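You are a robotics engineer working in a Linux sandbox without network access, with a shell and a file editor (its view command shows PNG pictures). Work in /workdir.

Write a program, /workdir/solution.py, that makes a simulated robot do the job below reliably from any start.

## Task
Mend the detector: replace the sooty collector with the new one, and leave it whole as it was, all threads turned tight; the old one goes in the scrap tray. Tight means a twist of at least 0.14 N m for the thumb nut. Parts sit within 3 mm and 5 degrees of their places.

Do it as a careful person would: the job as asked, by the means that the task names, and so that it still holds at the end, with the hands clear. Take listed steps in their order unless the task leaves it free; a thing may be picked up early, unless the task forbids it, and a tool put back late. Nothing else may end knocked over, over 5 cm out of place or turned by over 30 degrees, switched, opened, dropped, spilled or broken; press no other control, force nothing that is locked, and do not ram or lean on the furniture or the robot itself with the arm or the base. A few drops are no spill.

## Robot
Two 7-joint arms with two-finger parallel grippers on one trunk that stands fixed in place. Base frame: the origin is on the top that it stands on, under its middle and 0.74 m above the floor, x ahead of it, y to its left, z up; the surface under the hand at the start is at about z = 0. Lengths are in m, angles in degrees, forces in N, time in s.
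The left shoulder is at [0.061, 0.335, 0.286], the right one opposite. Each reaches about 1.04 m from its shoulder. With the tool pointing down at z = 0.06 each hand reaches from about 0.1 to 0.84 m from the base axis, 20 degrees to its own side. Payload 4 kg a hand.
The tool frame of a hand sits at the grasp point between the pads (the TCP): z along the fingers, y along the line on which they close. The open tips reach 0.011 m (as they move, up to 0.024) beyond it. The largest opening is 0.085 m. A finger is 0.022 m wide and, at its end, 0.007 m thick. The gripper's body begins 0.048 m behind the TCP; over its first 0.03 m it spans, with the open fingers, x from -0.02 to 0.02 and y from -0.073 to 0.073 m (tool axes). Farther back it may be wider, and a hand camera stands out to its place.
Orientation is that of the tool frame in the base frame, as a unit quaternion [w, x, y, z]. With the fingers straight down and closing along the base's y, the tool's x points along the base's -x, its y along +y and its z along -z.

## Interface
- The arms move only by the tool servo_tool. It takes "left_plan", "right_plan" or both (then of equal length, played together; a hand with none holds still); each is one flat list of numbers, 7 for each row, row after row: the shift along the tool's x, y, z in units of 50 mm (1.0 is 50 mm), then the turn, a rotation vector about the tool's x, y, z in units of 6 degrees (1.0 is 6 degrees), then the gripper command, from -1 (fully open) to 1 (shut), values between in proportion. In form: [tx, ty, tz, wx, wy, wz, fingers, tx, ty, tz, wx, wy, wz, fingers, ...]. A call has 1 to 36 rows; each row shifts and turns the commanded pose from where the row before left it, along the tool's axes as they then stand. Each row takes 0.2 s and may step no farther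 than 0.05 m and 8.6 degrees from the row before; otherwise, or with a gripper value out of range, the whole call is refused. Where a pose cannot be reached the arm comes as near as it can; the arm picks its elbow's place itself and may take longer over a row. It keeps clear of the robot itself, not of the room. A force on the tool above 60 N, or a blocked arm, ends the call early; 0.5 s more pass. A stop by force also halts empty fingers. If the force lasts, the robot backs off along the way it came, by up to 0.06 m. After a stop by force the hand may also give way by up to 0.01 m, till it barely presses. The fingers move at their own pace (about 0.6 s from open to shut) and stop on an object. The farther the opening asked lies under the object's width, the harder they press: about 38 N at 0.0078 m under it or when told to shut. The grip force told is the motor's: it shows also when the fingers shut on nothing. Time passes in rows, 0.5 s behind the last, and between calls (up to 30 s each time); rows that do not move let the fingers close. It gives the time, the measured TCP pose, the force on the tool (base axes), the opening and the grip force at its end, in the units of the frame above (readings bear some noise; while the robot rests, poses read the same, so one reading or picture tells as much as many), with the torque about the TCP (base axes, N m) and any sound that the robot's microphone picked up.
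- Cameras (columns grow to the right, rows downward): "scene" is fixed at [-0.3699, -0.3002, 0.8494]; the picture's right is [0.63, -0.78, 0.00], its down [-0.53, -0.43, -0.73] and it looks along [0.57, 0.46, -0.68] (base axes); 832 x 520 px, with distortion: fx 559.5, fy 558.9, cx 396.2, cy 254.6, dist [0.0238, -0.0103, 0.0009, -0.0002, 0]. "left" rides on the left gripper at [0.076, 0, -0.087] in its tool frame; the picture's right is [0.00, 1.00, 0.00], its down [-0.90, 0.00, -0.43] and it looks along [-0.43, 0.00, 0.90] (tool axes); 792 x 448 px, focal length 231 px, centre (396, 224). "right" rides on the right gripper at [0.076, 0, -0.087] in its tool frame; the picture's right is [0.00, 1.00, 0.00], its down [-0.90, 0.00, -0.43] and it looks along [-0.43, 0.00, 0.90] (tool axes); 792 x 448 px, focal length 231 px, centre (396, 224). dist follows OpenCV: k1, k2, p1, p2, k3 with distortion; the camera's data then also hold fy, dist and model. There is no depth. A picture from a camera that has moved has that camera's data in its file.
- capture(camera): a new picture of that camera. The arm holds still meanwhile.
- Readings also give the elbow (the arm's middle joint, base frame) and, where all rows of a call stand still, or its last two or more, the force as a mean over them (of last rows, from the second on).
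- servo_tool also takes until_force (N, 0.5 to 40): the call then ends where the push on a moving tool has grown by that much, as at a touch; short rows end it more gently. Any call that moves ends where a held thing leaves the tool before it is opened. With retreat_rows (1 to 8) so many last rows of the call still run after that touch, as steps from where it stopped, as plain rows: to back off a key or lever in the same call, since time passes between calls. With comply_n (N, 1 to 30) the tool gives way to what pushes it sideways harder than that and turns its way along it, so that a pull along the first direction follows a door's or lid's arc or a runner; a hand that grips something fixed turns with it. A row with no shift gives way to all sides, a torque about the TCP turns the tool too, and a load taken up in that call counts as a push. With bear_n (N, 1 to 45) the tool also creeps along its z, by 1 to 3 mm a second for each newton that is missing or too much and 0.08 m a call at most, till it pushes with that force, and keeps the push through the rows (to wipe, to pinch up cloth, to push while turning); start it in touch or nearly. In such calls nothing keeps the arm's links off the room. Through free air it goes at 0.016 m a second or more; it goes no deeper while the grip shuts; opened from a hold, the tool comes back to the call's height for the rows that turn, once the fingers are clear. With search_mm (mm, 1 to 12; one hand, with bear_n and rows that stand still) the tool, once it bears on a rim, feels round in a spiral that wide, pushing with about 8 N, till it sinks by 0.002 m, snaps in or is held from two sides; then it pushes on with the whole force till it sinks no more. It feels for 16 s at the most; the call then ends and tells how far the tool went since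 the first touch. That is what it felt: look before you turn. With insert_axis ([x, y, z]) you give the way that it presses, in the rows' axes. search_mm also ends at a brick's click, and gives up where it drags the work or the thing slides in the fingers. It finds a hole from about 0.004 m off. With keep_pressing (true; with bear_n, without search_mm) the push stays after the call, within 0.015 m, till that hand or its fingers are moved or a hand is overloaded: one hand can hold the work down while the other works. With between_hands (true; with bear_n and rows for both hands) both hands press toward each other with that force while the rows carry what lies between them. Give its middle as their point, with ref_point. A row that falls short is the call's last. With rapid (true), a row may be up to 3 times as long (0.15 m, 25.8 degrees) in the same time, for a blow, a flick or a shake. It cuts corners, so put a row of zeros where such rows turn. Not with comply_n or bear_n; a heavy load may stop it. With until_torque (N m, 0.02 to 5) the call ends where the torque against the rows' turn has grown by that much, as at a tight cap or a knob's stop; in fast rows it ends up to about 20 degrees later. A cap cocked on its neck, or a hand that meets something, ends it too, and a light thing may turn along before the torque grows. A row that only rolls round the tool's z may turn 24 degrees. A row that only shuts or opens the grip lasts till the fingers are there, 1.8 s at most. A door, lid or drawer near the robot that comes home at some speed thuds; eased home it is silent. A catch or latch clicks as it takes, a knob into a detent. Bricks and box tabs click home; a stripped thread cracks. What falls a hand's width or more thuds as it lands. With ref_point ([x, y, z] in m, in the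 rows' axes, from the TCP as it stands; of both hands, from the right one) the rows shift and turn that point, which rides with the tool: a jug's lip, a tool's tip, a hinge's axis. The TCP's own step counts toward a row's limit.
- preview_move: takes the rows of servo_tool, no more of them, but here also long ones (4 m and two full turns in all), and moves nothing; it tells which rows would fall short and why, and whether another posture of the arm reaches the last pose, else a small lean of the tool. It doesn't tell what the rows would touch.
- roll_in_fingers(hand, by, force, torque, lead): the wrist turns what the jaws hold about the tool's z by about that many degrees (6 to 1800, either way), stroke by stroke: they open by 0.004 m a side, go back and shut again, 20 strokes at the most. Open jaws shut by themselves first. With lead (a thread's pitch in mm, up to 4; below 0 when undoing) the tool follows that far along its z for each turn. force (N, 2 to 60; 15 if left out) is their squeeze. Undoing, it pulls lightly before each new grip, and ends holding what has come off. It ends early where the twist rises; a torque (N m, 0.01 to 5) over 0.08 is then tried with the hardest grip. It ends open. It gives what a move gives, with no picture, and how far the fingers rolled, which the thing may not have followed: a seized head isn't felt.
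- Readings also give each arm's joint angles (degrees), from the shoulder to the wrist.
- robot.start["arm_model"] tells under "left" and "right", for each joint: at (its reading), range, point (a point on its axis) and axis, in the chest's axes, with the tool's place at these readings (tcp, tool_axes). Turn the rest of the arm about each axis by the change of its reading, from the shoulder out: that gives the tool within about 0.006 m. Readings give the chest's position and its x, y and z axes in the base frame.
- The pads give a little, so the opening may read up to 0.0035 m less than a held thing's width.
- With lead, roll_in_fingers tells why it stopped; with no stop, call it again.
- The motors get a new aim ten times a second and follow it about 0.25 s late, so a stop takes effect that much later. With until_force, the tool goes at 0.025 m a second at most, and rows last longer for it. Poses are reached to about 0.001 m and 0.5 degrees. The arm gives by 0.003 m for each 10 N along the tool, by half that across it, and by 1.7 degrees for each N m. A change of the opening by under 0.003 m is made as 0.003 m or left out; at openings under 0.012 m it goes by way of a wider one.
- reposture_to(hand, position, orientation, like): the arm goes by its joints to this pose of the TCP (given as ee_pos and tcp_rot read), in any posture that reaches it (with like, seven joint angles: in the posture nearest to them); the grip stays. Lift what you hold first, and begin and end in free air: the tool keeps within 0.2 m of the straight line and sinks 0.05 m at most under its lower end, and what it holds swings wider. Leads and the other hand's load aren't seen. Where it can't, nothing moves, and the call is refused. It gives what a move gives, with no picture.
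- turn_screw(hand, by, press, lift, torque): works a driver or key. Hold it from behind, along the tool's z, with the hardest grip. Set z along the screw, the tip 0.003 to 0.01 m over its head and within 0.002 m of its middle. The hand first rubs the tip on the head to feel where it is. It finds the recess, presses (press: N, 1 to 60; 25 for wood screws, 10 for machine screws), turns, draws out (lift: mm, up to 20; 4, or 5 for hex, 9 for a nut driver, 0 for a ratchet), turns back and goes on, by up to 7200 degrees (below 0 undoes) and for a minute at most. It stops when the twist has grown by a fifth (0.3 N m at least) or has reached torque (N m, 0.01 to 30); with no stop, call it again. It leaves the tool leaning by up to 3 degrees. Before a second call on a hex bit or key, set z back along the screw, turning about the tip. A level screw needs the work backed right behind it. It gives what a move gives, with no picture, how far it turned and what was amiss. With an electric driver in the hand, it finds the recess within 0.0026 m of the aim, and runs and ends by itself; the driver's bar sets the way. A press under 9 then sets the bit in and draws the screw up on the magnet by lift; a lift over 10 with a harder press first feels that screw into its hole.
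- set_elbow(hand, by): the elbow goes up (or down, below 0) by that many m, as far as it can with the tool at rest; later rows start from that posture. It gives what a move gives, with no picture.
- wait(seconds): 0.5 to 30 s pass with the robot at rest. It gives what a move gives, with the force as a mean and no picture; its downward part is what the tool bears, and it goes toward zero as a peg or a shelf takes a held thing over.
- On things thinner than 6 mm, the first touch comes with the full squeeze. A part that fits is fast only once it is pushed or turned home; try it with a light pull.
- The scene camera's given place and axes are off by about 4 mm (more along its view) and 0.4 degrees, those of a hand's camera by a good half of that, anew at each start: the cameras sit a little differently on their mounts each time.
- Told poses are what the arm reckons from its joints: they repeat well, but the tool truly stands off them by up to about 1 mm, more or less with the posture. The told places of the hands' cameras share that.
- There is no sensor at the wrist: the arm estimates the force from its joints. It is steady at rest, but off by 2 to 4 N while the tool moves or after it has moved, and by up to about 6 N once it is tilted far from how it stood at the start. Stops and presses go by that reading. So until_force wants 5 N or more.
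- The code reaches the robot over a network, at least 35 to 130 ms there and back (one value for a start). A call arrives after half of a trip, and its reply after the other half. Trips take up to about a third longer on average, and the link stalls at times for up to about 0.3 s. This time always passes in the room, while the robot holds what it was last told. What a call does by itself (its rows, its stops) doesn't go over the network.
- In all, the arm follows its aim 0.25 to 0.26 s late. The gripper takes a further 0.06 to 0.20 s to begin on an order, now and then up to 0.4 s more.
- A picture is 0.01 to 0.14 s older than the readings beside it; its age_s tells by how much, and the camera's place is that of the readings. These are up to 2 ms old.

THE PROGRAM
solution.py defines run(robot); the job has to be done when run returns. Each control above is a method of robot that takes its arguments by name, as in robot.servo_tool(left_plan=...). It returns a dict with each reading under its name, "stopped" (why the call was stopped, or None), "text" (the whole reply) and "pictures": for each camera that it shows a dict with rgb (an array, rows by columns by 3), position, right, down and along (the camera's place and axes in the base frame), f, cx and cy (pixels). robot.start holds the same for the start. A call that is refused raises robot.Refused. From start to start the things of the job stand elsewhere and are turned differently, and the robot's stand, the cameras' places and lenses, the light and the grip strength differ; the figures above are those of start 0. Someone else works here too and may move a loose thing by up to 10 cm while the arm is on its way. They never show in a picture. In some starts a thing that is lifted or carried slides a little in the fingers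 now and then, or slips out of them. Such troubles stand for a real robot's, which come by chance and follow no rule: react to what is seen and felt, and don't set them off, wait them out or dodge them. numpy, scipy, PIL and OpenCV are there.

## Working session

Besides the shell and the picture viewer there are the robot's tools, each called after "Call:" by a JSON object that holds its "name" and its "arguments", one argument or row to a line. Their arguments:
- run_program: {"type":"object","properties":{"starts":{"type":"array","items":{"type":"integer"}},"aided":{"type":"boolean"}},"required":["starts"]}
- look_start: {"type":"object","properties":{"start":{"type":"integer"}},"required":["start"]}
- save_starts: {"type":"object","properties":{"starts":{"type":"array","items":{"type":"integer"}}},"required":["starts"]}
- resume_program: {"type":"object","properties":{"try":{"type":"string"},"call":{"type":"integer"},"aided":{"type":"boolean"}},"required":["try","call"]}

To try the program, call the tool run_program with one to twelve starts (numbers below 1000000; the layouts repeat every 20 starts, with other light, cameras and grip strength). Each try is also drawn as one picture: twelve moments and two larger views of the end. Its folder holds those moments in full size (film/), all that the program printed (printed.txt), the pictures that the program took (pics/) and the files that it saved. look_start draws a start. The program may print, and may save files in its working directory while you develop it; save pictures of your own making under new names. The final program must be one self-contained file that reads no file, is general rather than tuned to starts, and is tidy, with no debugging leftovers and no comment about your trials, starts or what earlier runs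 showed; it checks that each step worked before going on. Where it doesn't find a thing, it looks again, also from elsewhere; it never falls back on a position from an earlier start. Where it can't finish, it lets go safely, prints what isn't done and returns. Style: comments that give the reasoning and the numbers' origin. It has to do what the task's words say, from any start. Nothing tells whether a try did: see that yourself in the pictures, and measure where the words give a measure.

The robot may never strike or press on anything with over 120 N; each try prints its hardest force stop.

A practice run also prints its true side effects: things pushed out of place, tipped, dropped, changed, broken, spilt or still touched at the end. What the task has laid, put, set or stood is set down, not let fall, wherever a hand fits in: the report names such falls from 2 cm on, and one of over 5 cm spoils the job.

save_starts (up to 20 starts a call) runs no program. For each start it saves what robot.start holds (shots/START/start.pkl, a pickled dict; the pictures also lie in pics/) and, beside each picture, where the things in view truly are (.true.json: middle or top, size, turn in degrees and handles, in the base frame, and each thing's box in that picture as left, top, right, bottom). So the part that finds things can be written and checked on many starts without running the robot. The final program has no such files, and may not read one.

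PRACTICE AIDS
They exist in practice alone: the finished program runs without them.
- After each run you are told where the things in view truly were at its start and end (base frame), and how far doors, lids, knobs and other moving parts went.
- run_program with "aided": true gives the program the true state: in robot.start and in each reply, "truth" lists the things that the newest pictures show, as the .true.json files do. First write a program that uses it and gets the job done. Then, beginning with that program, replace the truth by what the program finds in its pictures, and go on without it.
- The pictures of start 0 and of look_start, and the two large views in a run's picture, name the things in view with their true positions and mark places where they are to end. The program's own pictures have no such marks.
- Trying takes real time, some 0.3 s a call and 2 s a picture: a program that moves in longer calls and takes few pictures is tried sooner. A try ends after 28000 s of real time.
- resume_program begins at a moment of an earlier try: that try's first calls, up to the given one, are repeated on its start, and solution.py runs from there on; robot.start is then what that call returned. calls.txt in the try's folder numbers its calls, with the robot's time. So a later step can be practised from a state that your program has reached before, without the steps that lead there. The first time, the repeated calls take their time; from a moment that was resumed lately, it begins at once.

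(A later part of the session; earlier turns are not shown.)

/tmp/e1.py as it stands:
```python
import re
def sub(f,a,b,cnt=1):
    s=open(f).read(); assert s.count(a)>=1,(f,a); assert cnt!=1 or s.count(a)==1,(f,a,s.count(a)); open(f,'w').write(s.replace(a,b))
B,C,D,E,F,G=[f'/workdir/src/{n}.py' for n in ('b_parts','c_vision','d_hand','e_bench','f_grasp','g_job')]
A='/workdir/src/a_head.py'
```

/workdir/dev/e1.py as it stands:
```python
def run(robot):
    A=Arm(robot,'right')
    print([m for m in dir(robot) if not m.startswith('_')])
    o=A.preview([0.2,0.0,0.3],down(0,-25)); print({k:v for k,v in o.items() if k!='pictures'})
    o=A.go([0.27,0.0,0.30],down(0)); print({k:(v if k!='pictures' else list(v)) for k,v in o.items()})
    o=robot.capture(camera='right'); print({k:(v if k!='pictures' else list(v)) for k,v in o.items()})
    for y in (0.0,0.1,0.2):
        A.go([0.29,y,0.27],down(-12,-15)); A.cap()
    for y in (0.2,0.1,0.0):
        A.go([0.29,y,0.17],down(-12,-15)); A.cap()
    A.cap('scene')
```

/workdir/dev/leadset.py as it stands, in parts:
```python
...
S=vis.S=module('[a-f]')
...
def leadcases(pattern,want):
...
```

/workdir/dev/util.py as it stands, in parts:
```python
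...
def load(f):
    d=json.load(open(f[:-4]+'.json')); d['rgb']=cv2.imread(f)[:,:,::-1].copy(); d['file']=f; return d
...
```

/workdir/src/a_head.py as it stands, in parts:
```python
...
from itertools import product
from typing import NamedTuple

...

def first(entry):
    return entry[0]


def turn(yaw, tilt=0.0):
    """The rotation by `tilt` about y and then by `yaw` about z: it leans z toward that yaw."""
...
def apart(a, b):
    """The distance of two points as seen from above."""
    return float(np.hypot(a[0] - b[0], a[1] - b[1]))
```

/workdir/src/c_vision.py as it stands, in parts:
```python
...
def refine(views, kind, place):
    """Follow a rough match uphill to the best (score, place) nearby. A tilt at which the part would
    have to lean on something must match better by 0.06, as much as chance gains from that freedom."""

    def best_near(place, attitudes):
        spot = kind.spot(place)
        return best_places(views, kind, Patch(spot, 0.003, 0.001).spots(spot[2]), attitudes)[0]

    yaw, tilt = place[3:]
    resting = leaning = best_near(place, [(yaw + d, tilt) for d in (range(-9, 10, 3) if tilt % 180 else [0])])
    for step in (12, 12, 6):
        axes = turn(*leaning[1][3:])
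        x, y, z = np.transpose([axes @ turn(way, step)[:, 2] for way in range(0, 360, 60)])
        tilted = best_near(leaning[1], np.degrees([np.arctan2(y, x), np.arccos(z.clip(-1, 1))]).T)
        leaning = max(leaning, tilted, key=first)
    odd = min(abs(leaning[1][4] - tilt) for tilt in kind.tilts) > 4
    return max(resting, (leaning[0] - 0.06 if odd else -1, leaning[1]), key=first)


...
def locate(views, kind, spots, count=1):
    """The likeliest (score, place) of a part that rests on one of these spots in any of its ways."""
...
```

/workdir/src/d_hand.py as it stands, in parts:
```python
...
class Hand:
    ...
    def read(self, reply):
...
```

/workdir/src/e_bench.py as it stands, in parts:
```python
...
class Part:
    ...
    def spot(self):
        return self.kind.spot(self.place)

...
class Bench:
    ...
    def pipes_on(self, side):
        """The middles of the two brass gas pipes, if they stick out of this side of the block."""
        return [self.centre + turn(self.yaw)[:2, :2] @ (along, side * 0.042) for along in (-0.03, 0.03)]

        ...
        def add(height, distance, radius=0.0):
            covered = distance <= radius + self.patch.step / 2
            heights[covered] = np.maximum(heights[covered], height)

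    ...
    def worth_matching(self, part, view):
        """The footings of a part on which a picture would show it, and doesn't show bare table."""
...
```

```bash
cd /workdir; python - <<'E'
exec(open('/tmp/e1.py').read())
sub(A,'''def first(entry):
    return entry[0]


''','')
sub(A,"from typing","from operator import itemgetter\nfrom typing")
for f in (C,G): sub(f,"key=first)","key=itemgetter(0))",2)
E
cat > dev/evalL.py <<'E'
import sys; sys.path.insert(0,'/workdir/dev')
from leadset import *
import pickle,time
part=int(sys.argv[1]); E=pickle.load(open('/tmp/episodes.pkl','rb')); want_set=set(); rng=np.random.default_rng(1)
for k,L in E.items():
    if k[3]>20 or rng.random()<0.15:
        far=[s for s in L if s['d']>0.26]; near=[s for s in L if 0.15<s['d']<=0.26]
        for s in far[:2]+near[:1]: want_set.add((k[0],s['n'],k[2]))
want=lambda s,t:(s['run'],s['n'],tuple(np.round(t['centre'],3))) in want_set
runs=sorted({w[0] for w in want_set})[part::2]
for run in runs:
  for s,v,b,p,t in leadcases(run,want):
    c=np.array(t['centre']); b.pipes=b.pipes_on(1 if run.endswith('19') else -1)
    spots=b.worth_matching(p,v)
    if not len(spots): continue
    t0=time.time(); L=[(sc-0.03*(pl[4]!=0)-0.06*(p.kind.spot(pl)[2]>S.TRAY_RIM),pl) for sc,pl in S.locate([v],p.kind,spots,4)]; t1=time.time()
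    d=[S.apart(p.kind.spot(pl),c) for sc,pl in L]
    tr=max([(sc,pl[4]) for (sc,pl),x in zip(L,d) if x<0.025],default=(0,0)); fa=max([(sc,*p.kind.spot(pl).round(2)) for (sc,pl),x in zip(L,d) if x>=0.04],default=(0,0,0,0))
    print(t['name'][:5],s['run'],s['n'],t.get('tilt',0),'d%.2f true %.2f %.0f false %.2f'%(np.linalg.norm(c-v.eye),*tr,fa[0]),*fa[1:],'%.1f'%(t1-t0),flush=True)
E
(python dev/evalL.py 0 > /tmp/L0.txt 2>&1 & python dev/evalL.py 1 > /tmp/L1.txt 2>&1; wait); cat > /tmp/evl.py <<'E'
import numpy as np,collections
R=[l.split() for f in (0,1) for l in open(f'/tmp/L{f}.txt') if ' true ' in l]
for nm in sorted({r[0] for r in R}):
    Q=[r for r in R if r[0]==nm]; g=lambda r,k:float(r[r.index(k)+1])
    T=np.array([g(r,'true') for r in Q]); F=np.array([g(r,'false') for r in Q])
    print(nm,len(Q),'true',np.percentile(T,[0,5,25,50]).round(2),'false',np.percentile(F,[50,75,95,100]).round(2),'cpu',np.percentile([float(r[-1]) for r in Q],[50,100]))
    for r in Q:
        if g(r,'true')<max(g(r,'false'),0.25): print('    ',*r[1:])
E
python /tmp/evl.py
```

```text
detec 17 true [0.36 0.4  0.49 0.56] false [0.23 0.24 0.31 0.36] cpu [2.5 3.7]
insul 28 true [0.   0.   0.46 0.64] false [0.33 0.36 0.44 0.5 ] cpu [0.7 1. ]
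     031_start0 740 31 d0.29 true 0.00 0 false 0.24 0.15 0.14 0.06 0.8
     031_start0 796 31 d0.23 true 0.00 0 false 0.38 0.18 0.15 0.0 0.6
     031_start15 795 90 d0.31 true 0.00 0 false 0.40 0.08 0.15 0.0 0.9
     031_start15 803 90 d0.18 true 0.00 0 false 0.24 0.07 0.17 0.03 0.6
     031_start12 987 35 d0.39 true 0.00 0 false 0.32 0.15 0.11 0.03 1.0
new 64 true [0.   0.   0.45 0.5 ] false [0.28 0.35 0.45 0.47] cpu [1.7 4.2]
     c 031_start15 1330 114 d0.30 true 0.00 0 false 0.46 0.07 -0.12 0.0 3.5
     c 031_start15 1334 114 d0.30 true 0.00 0 false 0.28 0.23 0.11 0.0 2.3
     c 031_start8 979 23 d0.28 true 0.00 0 false 0.37 0.22 0.15 0.01 2.5
     c 031_start8 983 23 d0.23 true 0.00 0 false 0.39 0.13 0.14 0.05 2.1
     c 031_start8 999 23 d0.31 true 0.00 0 false 0.44 0.13 0.05 0.01 3.3
sooty 17 true [0.32 0.44 0.66 0.72] false [0.51 0.56 0.72 0.72] cpu [2.1 2.9]
     031_start0 1017 98 d0.22 true 0.32 98 false 0.54 0.08 0.15 0.01 1.7
     031_start15 1018 106 d0.33 true 0.63 98 false 0.72 0.13 0.08 0.01 2.9
     031_start12 1141 98 d0.30 true 0.47 72 false 0.56 0.28 -0.02 0.0 2.1
     031_start12 1149 98 d0.33 true 0.66 98 false 0.72 0.22 0.18 0.01 2.5
thumb 60 true [0.42 0.51 0.68 0.73] false [0.21 0.3  0.38 0.45] cpu [3.1 5.8]
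```

```bash
cd /workdir && wc -l src/*.py && cat build.sh && ls dev && cat src/a_head.py src/b_parts.py
```

```text
   60 src/a_head.py
   66 src/b_parts.py
  405 src/c_vision.py
  184 src/d_hand.py
  201 src/e_bench.py
  128 src/f_grasp.py
  676 src/g_job.py
 1720 total
#!/bin/bash
cd /workdir; cat src/[a-g]_*.py "$@" > solution.py; python -m py_compile solution.py && wc -l solution.py
base.py
data.py
dead.py
drop.py
e1.py
e10.py
e11.py
e12.py
e13.py
e14.py
e15.py
e16.py
e17.py
e18.py
e2.py
e3.py
e4.py
e5.py
e6.py
e7.py
e8.py
e9.py
evalA.py
evalL.py
leadset.py
lg.sh
mkset.py
mock.py
mock_old.py
mont.py
shim.py
shim_old.py
util.py
v1.py
v2.py
vis.py
"""Replace the sooty collector of the flame detector and put the detector together again.

From the bottom up the detector is: base, lower insulator ring, collector, upper ring, chimney,
clamp plate and two thumb nuts. One hand takes it apart down to the collector, stands the parts on
bare table, sets the old collector into the scrap tray and builds the stack up again on the new one.
All places come from the camera on that hand. Lengths are in m and angles in degrees.
"""
from contextlib import suppress
from dataclasses import dataclass, field, replace
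from functools import cached_property, lru_cache
from itertools import product
from operator import itemgetter
from typing import NamedTuple

import cv2
import numpy as np
from scipy import ndimage
from scipy.optimize import least_squares
from scipy.spatial.transform import Rotation

UP = np.array([0.0, 0.0, 1.0])


class Failure(Exception):
    """A step that could not be done; the text says which."""


class Lost(Exception):
    """The part is not, or no longer, between the fingers."""


def turn(yaw, tilt=0.0):
    """The rotation by `tilt` about y and then by `yaw` about z: it leans z toward that yaw."""
    (cy, ct), (sy, st) = np.cos(np.radians([yaw, tilt])), np.sin(np.radians([yaw, tilt]))
    return np.array([[cy * ct, -sy, cy * st], [sy * ct, cy, sy * st], [-st, 0.0, ct]])


def heading(degrees):
    """The level unit vectors at these angles from the base's x."""
    a = np.radians(degrees)
    return np.stack([np.cos(a), np.sin(a), np.zeros_like(a)], axis=-1)


def wrap(degrees, period=360.0):
    return (degrees + period / 2) % period - period / 2


def unit(vectors):
    return vectors / np.maximum(np.linalg.norm(vectors, axis=-1, keepdims=True), 1e-12)


def raised(pose, z):
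    """The same point, place or pose at another height."""
    return np.r_[pose[:2], z, pose[3:]]


def apart(a, b):
    """The distance of two points as seen from above."""
    return float(np.hypot(a[0] - b[0], a[1] - b[1]))


# ------------------------------------------------------------------------------------------------
# The parts. Sizes were measured with the hand camera and the jaws; heights count from a part's foot.
# A part's place is (x, y, z, yaw, tilt): the middle of its foot, and how its axis leans.
# ------------------------------------------------------------------------------------------------

@dataclass(frozen=True)
class Kind:
    sections: tuple    # coaxial cylinders as (radius, from, to); the jaws hold the last
    width: float       # what the jaws read when they hold it upright
    reach: float       # how far below its top the fingertips may go, short of a shoulder or the table
    seat: float        # the height of its foot when it is in place on the detector
    channel: str       # the colour channel in which its top stands out
    rims: tuple = ()   # the edges of its top face: (radius, 1 if brighter outward, -1 if darker, 0 if either)
    foot_bore: float = 0.0
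    tilts: tuple = (0.0,)   # at which it can rest: on its foot, on two of its edges, on its top
    skin: str = ""     # the mask of a picture in which all of it stands out

    @property
    def height(self):
        return max(top for _, _, top in self.sections)

    @property
    def radius(self):
        return max(radius for radius, _, _ in self.sections)

    @property
    def lid(self):
        """Its top face alone, for where the rest is hidden."""
        face = (self.rims[1][0], self.height - 0.001, self.height)
        return replace(self, sections=(face,), foot_bore=0.0, skin="")

    def span(self, tilt):
        """How far it reaches below and above the middle of its foot at a tilt."""
        side, _, up = turn(0, tilt)[:, 2]
        corners = [h * up + s * radius * side for radius, *ends in self.sections for h in ends for s in (-1, 1)]
        return -min(corners), max(corners)

    def resting(self, spot, yaw=0.0, tilt=0.0):
        """Its place when it rests with its middle over a spot (x, y, z) of a level face."""
        back = self.height / 2 * turn(yaw, tilt)[:2, 2]
        return np.array([*(spot[:2] - back), spot[2] + self.span(tilt)[0], yaw, tilt])

    def spot(self, place):
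        """The reverse of `resting`."""
        ahead = self.height / 2 * turn(*place[3:])[:2, 2]
        return np.array([*(place[:2] + ahead), place[2] - self.span(place[4])[0]])


NUT = Kind(((0.006, 0, 0.006), (0.011, 0.004, 0.014)), width=0.0216, reach=0.0115, seat=0.090,
           channel="warm", rims=((0.0032, 1), (0.0105, -1)), foot_bore=0.0034, tilts=(0.0, 40.0, 90.0, 180.0), skin="yellow")
PLATE = Kind(((0.021, 0, 0.010),), width=0.042, reach=0.0095, seat=0.080, channel="brass")
CHIMNEY = Kind(((0.022, 0, 0.030), (0.014, 0.020, 0.066)), width=0.028, reach=0.032, seat=0.050,
               channel="grey", rims=((0.0094, 1), (0.013, 0)), foot_bore=0.017, tilts=(0.0, 90.0, 102.5, 180.0))
RING = Kind(((0.015, 0, 0.014),), width=0.0292, reach=0.012, seat=0.059,
            channel="grey", rims=((0.0082, 1), (0.0149, -1)), foot_bore=0.0082, tilts=(0.0, 90.0))
SOOTY = Kind(((0.013, 0.008, 0.011), (0.008, 0, 0.044)), width=0.0152, reach=0.029, seat=0.048,
             channel="grey", rims=((0.00485, 1), (0.0076, 1)), foot_bore=0.005, tilts=(0.0, 98.5, 180.0), skin="black")
COLLECTOR = replace(SOOTY, rims=((0.00485, 1), (0.0072, 0)), skin="detail")

PLATE_SIZE = np.array([0.128, 0.042])       # its "radius" above is half its width
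BLOCK_SIZE, BLOCK_TOP = np.array([0.140, 0.066]), 0.030
STUD_OFFSET = 0.050       # each stud from the detector's axis
NUT_LOOSE = 0.096         # the foot of a nut that is off its thread and rests on the stud's plain tip
TRAY_SIZE, TRAY_RIM, TRAY_FLOOR = np.array([0.130, 0.100]), 0.026, 0.004
```

```bash
cd /workdir && cat src/c_vision.py
```

```text
# ------------------------------------------------------------------------------------------------
# Seeing. There is no depth, but the parts' shapes and the heights of what they rest on are known,
# so their edges are drawn into the picture for each place in question and compared with it.
# ------------------------------------------------------------------------------------------------

DARK = 0.4                      # the black gripper is less bright than this, with the table as 1
GRAIN = 0.015                   # the slope a pixel, on that scale, up to which an edge may be grain
EDGE, BORE, FLAT = range(3)     # along a line of a part, a picture shows: an edge, a dark hole, no edge


class Patch:
    """A level grid of points around a centre; rows run along y, columns along x."""

    def __init__(self, centre, half, step):
        self.step = step
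        n = int(np.ceil(half / step))
        self.origin = np.array(centre[:2], float) - n * step
        line = np.arange(2 * n + 1) * step
        self.xy = np.stack(np.meshgrid(line, line), axis=-1) + self.origin

    def at(self, z):
        return np.dstack([self.xy, np.full(self.xy.shape[:2], z)])

    def spots(self, *heights):
        return np.vstack([self.at(z).reshape(-1, 3) for z in heights])

    def lookup(self, grid, points):
        """The values of a grid over this patch at the nearest cells to these points."""
        cell = np.clip(np.rint((points[..., :2] - self.origin) / self.step), 0, len(grid) - 1).astype(int)
        return grid[cell[..., 1], cell[..., 0]]

    def disc(self, radius):
        size = 2 * int(round(radius / self.step)) + 1
        return cv2.getStructuringElement(cv2.MORPH_ELLIPSE, (size, size))


class View:
    """A picture of the hand camera, taken with the TCP at `tcp`. `mount`, one array shared by all
    views, is how the camera truly sits against its told place: a shift and a rotation vector in the
    camera's axes, and a level shift in the base's."""

    def __init__(self, picture, tcp, mount, table_colour=None):
        rgb = picture["rgb"].astype(np.float32)
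        # The grey table fills most of the upper half of a picture, so it sets white and exposure.
        self.table_colour = np.median(rgb[:220], axis=(0, 1)) if table_colour is None else table_colour
        self.rgb = rgb / self.table_colour.astype(np.float32)
        r, g, b = np.moveaxis(self.rgb, 2, 0)
        self.channels = {"grey": (r + g + b) / 3, "brass": (r + g) / 2 - b, "red": r - g, "warm": (r + g - b) / 2}
        grey = cv2.GaussianBlur(self.channels["grey"], (0, 0), 1.2)
        slope = np.hypot(cv2.Sobel(grey, cv2.CV_32F, 1, 0), cv2.Sobel(grey, cv2.CV_32F, 0, 1)) / 8
        tint = cv2.GaussianBlur(np.hypot(self.channels["brass"], self.channels["red"]), (0, 0), 1.5)
        # Shadows and sheen change the table by under 2 % a pixel.
        self.channels["plain"] = np.float32((slope < 0.02 * np.maximum(grey, 0.7)) & (tint < 0.15))
        self.told = np.array(picture["position"], float)
        axes = np.array([picture["right"], picture["down"], picture["along"]]).T
        self.axes = Rotation.from_matrix(axes).as_matrix()
        self.focal, self.centre = picture["f"], np.array([picture["cx"], picture["cy"]])
        self.tcp, self.mount = tcp, mount

    @property
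    def eye(self):
        return self.told + self.axes @ self.mount[:3] + [*self.mount[6:], 0.0]

    def project(self, points, shifts=None):
        """The pixels of points; with `shifts`, a row of pixels for each of these."""
        axes = self.axes @ Rotation.from_rotvec(self.mount[3:6]).as_matrix()
        q = (points - self.eye) @ axes
        if shifts is None:
            return q[..., :2] / np.maximum(q[..., 2:], 1e-3) * self.focal + self.centre
        x, y, z = np.float32(q.T[:, None]) + np.float32(shifts @ axes).T[..., None]
        scale = self.focal / np.maximum(z, 1e-3)
        return np.dstack([x * scale + float(self.centre[0]), y * scale + float(self.centre[1])])

    def sample(self, channel, points):
        """A channel at a 2-D array of points; NaN where they lie outside the picture."""
        uv = self.project(points).astype(np.float32)
        return cv2.remap(self.channels[channel], uv[..., 0], uv[..., 1], cv2.INTER_CUBIC,
                         borderMode=cv2.BORDER_CONSTANT, borderValue=np.nan)

    def shows(self, points):
        """Whether these points fall in the picture and above the wedge that the gripper fills in it."""
        offsets = self.project(points) - self.centre
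        wedge = 15 + 0.5 * np.maximum(np.abs(offsets[..., 0]) - 110, 0)
        return (np.abs(offsets) < self.centre).all(axis=-1) & (offsets[..., 1] < wedge)

    def pixel(self, point):
        """The width of a pixel at this point."""
        return float(np.linalg.norm(point - self.eye)) / self.focal

    @cached_property
    def yellow(self):
        """1 on brass, in light or shade."""
        _, g, b = np.moveaxis(self.rgb, 2, 0)
        return np.clip((g - b) / (g + b + 0.2) / 0.12 - 0.6, 0, 1)

    @cached_property
    def black(self):
        """Higher by 1 on soot than on the table beside it, in light or shade."""
        return -np.log2(self.rgb.max(axis=2) + 0.05)

    @cached_property
    def detail(self):
        """1 on rims, glints and other fine detail; 0 where there are only grain and soft shadows."""
        root = np.sqrt(self.channels["grey"])
        fine = np.abs(cv2.GaussianBlur(root, (0, 0), 0.8) - cv2.GaussianBlur(root, (0, 0), 1.6))
        fine = cv2.GaussianBlur(fine, (0, 0), 1.0)
        return np.float32(np.clip((fine - 1.5 * np.median(fine[:220])) / 0.005, 0, 1))

    @cached_property
    def edges(self):
        """Four numbers a pixel: the direction across an edge with its angle doubled, so that it is
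        the same whichever side is brighter, and the plain direction toward the brighter side."""
        smooth = cv2.GaussianBlur(np.sqrt(self.rgb), (0, 0), 0.6)     # the root lifts dark parts
        dx, dy = (cv2.Sobel(smooth, cv2.CV_32F, *order) / 8 for order in ((1, 0), (0, 1)))
        doubled = np.dstack([(dx * dx - dy * dy).mean(axis=2), (2 * dx * dy).mean(axis=2)])
        slope = np.linalg.norm(doubled, axis=2, keepdims=True) ** 0.5
        # Against the steepest slope nearby only an edge's crest counts in full, and grain hardly at all.
        scale = cv2.dilate(slope, np.ones((3, 3)))[..., None] + GRAIN
        return np.float32(np.dstack([unit(doubled) * slope, dx.mean(axis=2), dy.mean(axis=2)]) / scale)


def outline(kind, eye, grown=0.0):
    """The lines of a round part, grown by so much, for an eye given in the part's own frame: points,
    their tangents and their roles. A circle's tangents run anticlockwise as seen from the eye."""
    lines = []

    def circle(radius, h, role):
        out = heading(np.linspace(0, 360, 8 + int(radius / 0.0007), endpoint=False))
        lines.append((radius * out + h * UP, np.cross(UP, out) * np.sign(eye[2] - h), np.full(len(out), role)))

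    (bore, _), (rim, _) = kind.rims
    circle(bore, kind.height, BORE)
    circle(kind.foot_bore, 0.0, BORE)
    if kind is NUT:
        circle(bore + 0.003, kind.height, FLAT)      # where it would show its collar if it stood on its head
        knurl = (kind.radius + grown) * heading(np.arange(0, 360, 10.0)) + (kind.height - 0.005) * UP
        lines.append((knurl, np.tile(UP, (len(knurl), 1)), np.full(len(knurl), EDGE)))
    for radius, low, high in np.add(kind.sections, (grown, -grown, grown)):
        circle(radius, low, EDGE)
        circle(radius, high, EDGE)
        if np.linalg.norm(unit(eye)[:2]) > 0.35:     # its sides, unless it is seen end on
            along = np.outer(np.arange(low + 0.002, high, 0.003), UP)
            for side in np.outer((-radius, radius), unit(np.cross(UP, eye))):
                lines.append((side + along, np.tile(UP, (len(along), 1)), np.full(len(along), EDGE)))
    return [np.concatenate(column) for column in zip(*lines)]


def pierces(kind, points, eye, grown, start=-1.0):
    """Whether the lines from these points to the eye, from `start` on, pass through the grown part."""
    ways, hit = unit(eye - points) + 1e-9, False
    nearest = -(points * ways)[:, :2].sum(axis=1) / (ways * ways)[:, :2].sum(axis=1)
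    for radius, *ends in np.add(kind.sections, (grown, -grown, grown)):
        enter, leave = np.sort((ends - points[:, 2:]) / ways[:, 2:]).T.clip(start)
        closest = points + nearest.clip(enter, leave)[:, None] * ways
        hit |= (enter < leave) & (np.hypot(*closest.T[:2]) < radius)
    return hit


def match(view, kind, spots, yaw, tilt):
    """For each of these spots, which lie close together: how well a part resting there would match,
    from 0 (as by chance) to about 1 (sharp edges along its lines, a dark bore, the right colour)."""
    middle, axes = spots.mean(axis=0), turn(yaw, tilt)
    foot = kind.resting(middle, yaw, tilt)[:3]
    eye, pixel = (view.eye - foot) @ axes, view.pixel(foot)

    def seen(image, points):
        uv = view.project(points @ axes.T + foot, spots - middle)
        return cv2.remap(image, uv[..., 0], uv[..., 1], cv2.INTER_LINEAR)

    lines = outline(kind, eye)
    points, tangents, roles = (column[~pierces(kind, lines[0], eye, -0.0002, 0.001)] for column in lines)
    here, ahead = (view.project((points + step * tangents) @ axes.T + foot) for step in (0, 0.001))
    across = unit(ahead - here)[:, ::-1] * [-1, 1]
    doubled = np.c_[across[:, 0] ** 2 - across[:, 1] ** 2, 2 * across.prod(axis=1)]
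    wanted = np.c_[doubled * (1.0 * (roles == EDGE) - (roles == FLAT))[:, None], across * (roles == BORE)[:, None]]
    scores = seen(view.edges, points).reshape(len(spots), -1) @ np.float32(wanted.ravel()) / np.sum(roles != FLAT)
    if kind is CHIMNEY:
        # Its polished sides have faint edges, but it bears a yellow band.
        out = heading(np.arange(0, 360, 20.0))
        facing = kind.radius * out[out @ unit(eye) > 0.4]
        if len(facing):
            scores += 0.35 * seen(view.yellow, np.vstack([facing + 0.012 * UP, facing + 0.019 * UP])).mean(axis=1) - 0.1
    if kind.skin:
        # Its skin has to fill the silhouette and end there; clutter gets about 0.15 for that.
        mask, halo = getattr(view, kind.skin), pixel * (7 if kind.skin == "detail" else 2)
        inner, outer = (outline(kind, eye, grown)[0][::2] for grown in (-min(0.75 * halo, 0.003), halo))
        inside = seen(mask, inner).mean(axis=1)
        outside = seen(mask, outer[~pierces(kind, outer, eye, 0.7 * halo)]).mean(axis=1)
        scores = (scores + 0.4 * (np.clip(inside - outside, 0, 1) ** 2 - 0.15)) * np.minimum(2 * inside, 1)
    return scores


def best_places(views, kind, spots, attitudes, count=1):
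    """The (score, place) that match all the views best, at least 0.015 apart."""
    tiles = np.unique(np.floor((spots - spots.min(axis=0)) / 0.05), axis=0, return_inverse=True)[1].ravel()
    scores = np.zeros((len(spots), len(attitudes)))
    for tile in np.unique(tiles):
        for column, attitude in enumerate(attitudes):
            scores[tiles == tile, column] = np.mean(
                [match(view, kind, spots[tiles == tile], *attitude) for view in views], axis=0)
    found = []
    for _ in range(count):
        row, column = np.unravel_index(scores.argmax(), scores.shape)
        found.append((float(scores[row, column]), kind.resting(spots[row], *attitudes[column])))
        scores[np.linalg.norm(spots - spots[row], axis=1) < 0.015] = -1
    return found


def refine(views, kind, place):
    """Follow a rough match uphill to the best (score, place) nearby. A tilt at which the part would
    have to lean on something must match better by 0.06, as much as chance gains from that freedom."""

    def best_near(place, attitudes):
        spot = kind.spot(place)
        return best_places(views, kind, Patch(spot, 0.003, 0.001).spots(spot[2]), attitudes)[0]

    yaw, tilt = place[3:]
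    resting = leaning = best_near(place, [(yaw + d, tilt) for d in (range(-9, 10, 3) if tilt % 180 else [0])])
    for step in (12, 12, 6):
        axes = turn(*leaning[1][3:])
        x, y, z = np.transpose([axes @ turn(way, step)[:, 2] for way in range(0, 360, 60)])
        tilted = best_near(leaning[1], np.degrees([np.arctan2(y, x), np.arccos(z.clip(-1, 1))]).T)
        leaning = max(leaning, tilted, key=itemgetter(0))
    odd = min(abs(leaning[1][4] - tilt) for tilt in kind.tilts) > 4
    return max(resting, (leaning[0] - 0.06 if odd else -1, leaning[1]), key=itemgetter(0))


def find_rectangle(mask, patch, size):
    """Where a rectangle is best filled by the mask and clear of it all round: (score, point, yaw)."""
    border = 0.012
    local = Patch((0, 0), np.hypot(*size) / 2 + 2 * border, patch.step).xy
    best = (-1.0, None, None)
    for yaw in np.arange(0, 180, 4.0):
        outside = (np.abs(local @ turn(yaw)[:2, :2]) - size / 2).max(axis=-1)
        inner, outer = outside < 0, (outside > border / 2) & (outside < 1.5 * border)
        kernel = (inner / inner.sum() - outer / outer.sum()).astype(np.float32)
        score = cv2.filter2D(mask.astype(np.float32), -1, kernel, borderType=cv2.BORDER_CONSTANT)
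        cell = np.unravel_index(score.argmax(), score.shape)
        if score[cell] > best[0]:
            best = (float(score[cell]), patch.xy[cell], yaw)
    return best


def tinted(view, patch, z, channel, sign):
    """1 where the plane at height z is strongly coloured (blue plate, red tray), else 0;
    a half where the black gripper or the picture's border hides it."""
    points = patch.at(z)
    grey, tint = (np.nan_to_num(view.sample(name, points)) for name in ("grey", channel))
    return np.where(sign * tint > 0.6 * grey + 0.05, 1.0, np.where(grey < DARK, 0.5, 0.0))


def locate(views, kind, spots, count=1):
    """The likeliest (score, place) of a part that rests on one of these spots in any of its ways."""
    low, high = spots.min(axis=0), spots.max(axis=0)
    if kind is not PLATE:
        # From afar the rims are 8 pixels in radius, and 10 degrees move them by little over one.
        step = 20.0 if (high - low)[:2].max() > 0.1 else 10.0
        attitudes = [(yaw, tilt) for tilt in kind.tilts for yaw in (np.arange(0, 360, step) if tilt % 180 else [0.0])]
        return [refine(views, kind, place) for _, place in best_places(views, kind, spots, attitudes, count)]
    patch, found = Patch((low + high) / 2, (high - low)[:2].max() / 2 + 0.09, 0.003), []
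    for z in np.unique(spots[:, 2]):
        blue = np.mean([tinted(view, patch, z + PLATE.height, "brass", -1) for view in views], axis=0)
        score, point, yaw = find_rectangle(blue, patch, PLATE_SIZE)
        found.append((0.7 * score, np.array([*point, z, yaw, 0.0])))     # on the scale of the other scores
    return [max(found, key=itemgetter(0))]


def top_edges(kind, view, place):
    """The edges by which an upright part is measured: points, outward normals and signs."""
    top = place[2] + kind.height
    if kind.rims:
        normals = heading(np.arange(0, 360, 7.5))
        points = [raised(place[:3], top) + radius * normals for radius, sign in kind.rims if sign]
        signs = np.repeat([sign for _, sign in kind.rims if sign], len(normals))
        return np.vstack(points), np.tile(normals, (len(points), 1)), signs
    points, normals = [], []
    for quarter, count in enumerate((10, 24, 10, 24)):
        normal, along = heading(place[3] + 90.0 * quarter), heading(place[3] + 90.0 * quarter + 90)
        out, length = np.roll(PLATE_SIZE, quarter) / 2
        middle = place[:3] + out * normal
        # The plate's sides are blue too: where one faces the camera, blue ends at its lower edge.
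        middle[2] = place[2] if normal @ (view.eye - middle) > 0 else top
        points.append(middle + np.linspace(-0.9, 0.9, count)[:, None] * length * along)
        normals.append(np.tile(normal, (count, 1)))
    return np.vstack(points), np.vstack(normals), np.ones(68)


class Edges:
    """The picture's edges next to those of a part's top, looked for within `reach` across them."""

    def __init__(self, view, kind, place, reach):
        self.view, self.kind = view, kind
        points, normals, self.signs = top_edges(kind, view, place)
        step, margin = 0.0001, 8
        offsets = np.arange(-round(reach / step) - margin, round(reach / step) + margin + 1) * step
        profiles = view.sample(kind.channel, points[:, None] + offsets[:, None] * normals[:, None])
        slopes = np.nan_to_num(ndimage.gaussian_filter1d(profiles, 3, axis=1, order=1, mode="nearest"))
        slopes = (slopes * self.signs[:, None])[:, margin:-margin]
        best = slopes.argmax(axis=1)
        found = points + offsets[best + margin, None] * normals
        self.pixels = view.project(found)
        self.across = unit(view.project(found + step * np.cross(UP, normals)) - self.pixels)[:, ::-1] * [1, -1]
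        self.outward = np.sign(((view.project(found + step * normals) - self.pixels) * self.across).sum(axis=1))
        # An edge counts in full from 8 % of the table's brightness a pixel; grain makes about 2 %.
        contrast = slopes.max(axis=1) / step * view.pixel(points[0])
        self.weights = np.clip(contrast / 0.08, 0, 1) * ((best > 0) & (best < slopes.shape[1] - 1))

    def misses(self, place, bloom):
        """In pixels. Blur makes bright faces look wider all round, by `bloom` pixels."""
        drawn = self.view.project(top_edges(self.kind, self.view, place)[0])
        return ((drawn - self.pixels) * self.across).sum(axis=1) - bloom * self.signs * self.outward

    def residuals(self, place, bloom):
        """Damped beyond a third of a pixel, so that stray edges pull no harder than good ones."""
        misses = self.misses(place, bloom)
        return self.weights * misses / np.sqrt(1 + np.abs(misses) / 0.3)

    def agreement(self, place, bloom):
        return float(np.mean(self.weights * (np.abs(self.misses(place, bloom)) < 0.7)))


def on_rims(view, kind, place):
    """The place within 0.002 at which a round part's rims show best. Contrast counts only up to a
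    point, so that a faint whole circle beats a glint on the chamfer beside it."""
    points, normals, signs = top_edges(kind, view, place)
    shifts, across = Patch((0, 0), 0.002, 0.0002).spots(0.0), 0.6 * view.pixel(points[0]) * normals
    outer, inner = (view.sample(kind.channel, points + shifts[:, None] + side * across) for side in (1, -1))
    contrast = np.nan_to_num(outer - inner) * signs
    return np.r_[place[:3] + shifts[(contrast / (np.abs(contrast) + 0.1)).mean(axis=1).argmax()], place[3:]]


def fit(views, kind, place):
    """Refine an upright part's place on the edges of its top; also gives the share that agree.
    One view can't tell height from distance, so the height is set free only with several."""
    start = np.array([*(on_rims(views[-1], kind, place) if kind.rims else place)[:4], 0.0])
    doubt = np.array([0.02, 0.02, 0.001 if len(views) > 1 else 0.00001, 20.0, 0.3])
    x = start
    for reach in (0.001, 0.001) if kind.rims else (0.006, 0.003, 0.0012):
        edges = [Edges(view, kind, x, reach) for view in views]
        x = least_squares(lambda v: np.concatenate([e.residuals(v, v[4]) for e in edges] + [(v - start) / doubt]),
                          x, x_scale=doubt).x
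    return np.r_[x[:4], 0.0], float(np.mean([e.agreement(x, x[4]) for e in edges]))


def stray(view, kind, believed, lowest):
    """How far from its believed place an upright part shows, if it may be up to 0.012 higher or
    `lowest` lower. The camera looks at a slant, so a change of height shows as two thirds as much."""
    if kind is PLATE:
        place, agree = fit([view], kind, believed)
        return apart(place, believed) if agree > 0.5 else np.inf
    top = believed[2] + kind.height
    spots = Patch(believed, 0.004, 0.001).spots(*(top - 0.001 + np.arange(-lowest, 0.012, 0.002)))
    ray = best_places([view], kind.lid, spots, [(0.0, 0.0)])[0][1][:3] + kind.height * UP - view.eye
    # The point at the believed height that lies in the same line of sight.
    guess = np.r_[(view.eye + ray * (top - view.eye[2]) / ray[2])[:2], believed[2:]]
    return apart(fit([view], kind, guess)[0], believed)


def calibrate(views, centre, yaw):
    """Fit the camera's mount together with the places of both nuts and the chimney.

    Turning the hand about the vertical shows the mount's sideways error; the studs' known
    distance gives the scale and with it the camera's height. Returns the three points and the
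    share of edges that agree.
    """
    kinds, mount = (NUT, NUT, CHIMNEY), views[0].mount
    # The camera rides on the hand, so what doesn't turn of its told distance from the TCP is an error.
    terms = np.vstack([np.c_[view.axes, -np.eye(3, 2)] for view in views])
    mount[6:] = np.linalg.lstsq(terms, np.ravel([view.told - view.tcp for view in views]), rcond=None)[0][3:]
    points = [centre + side * STUD_OFFSET * heading(yaw)[:2] for side in (-1, 1, 0)]
    # Each picture alone first, as the raw mount may be off by more than an edge search reaches.
    edges = []
    for view in views:
        for kind, point in zip(kinds, points):
            spots = Patch(point, 0.012, 0.001).spots(kind.seat + kind.height - 0.001)
            guess = best_places([view], kind.lid, spots, [(0.0, 0.0)])[0][1]
            edges.append(Edges(view, kind, fit([view], kind, guess)[0], 0.0012))

    def places(x):
        mount[:6] = x[:6]
        return [np.array([*x[6 + 2 * i:8 + 2 * i], kind.seat, 0]) for i, kind in enumerate(kinds)] * len(views)

    def residuals(x):
        span = np.linalg.norm(x[6:8] - x[8:10]) - 2 * STUD_OFFSET
        priors = np.r_[x[:3] / 0.004, x[3:6] / 0.005, span / 0.00005, x[12] / 0.3]
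        return np.concatenate([e.residuals(place, x[12]) for e, place in zip(edges, places(x))] + [priors])

    x = least_squares(residuals, np.r_[mount[:6], np.ravel(points), 0], x_scale=np.r_[np.full(12, 0.001), 0.3]).x
    agree = np.mean([e.agreement(place, x[12]) for e, place in zip(edges, places(x))])
    return x[6:12].reshape(3, 2), float(agree)


def bare_table(view, patch, seed):
    """Where the picture shows plain grey table that hangs together with the cells in `seed`."""
    plain = np.uint8(np.nan_to_num(view.sample("plain", patch.at(0.0))) > 0.5)
    # Opening cuts the narrow necks through which the table would leak into other pale faces.
    _, labels = cv2.connectedComponents(cv2.morphologyEx(plain, cv2.MORPH_OPEN, patch.disc(0.010)))
    return np.isin(labels, np.unique(labels[seed])) & (labels > 0)


def vanished(view, kind, place):
    """Whether the picture shows plain table, and not the gripper, where an upright part's top should be."""
    points = top_edges(kind, view, place)[0][None]
    return np.mean((view.sample("plain", points) > 0.5) & (view.sample("grey", points) > DARK)) > 0.9
```

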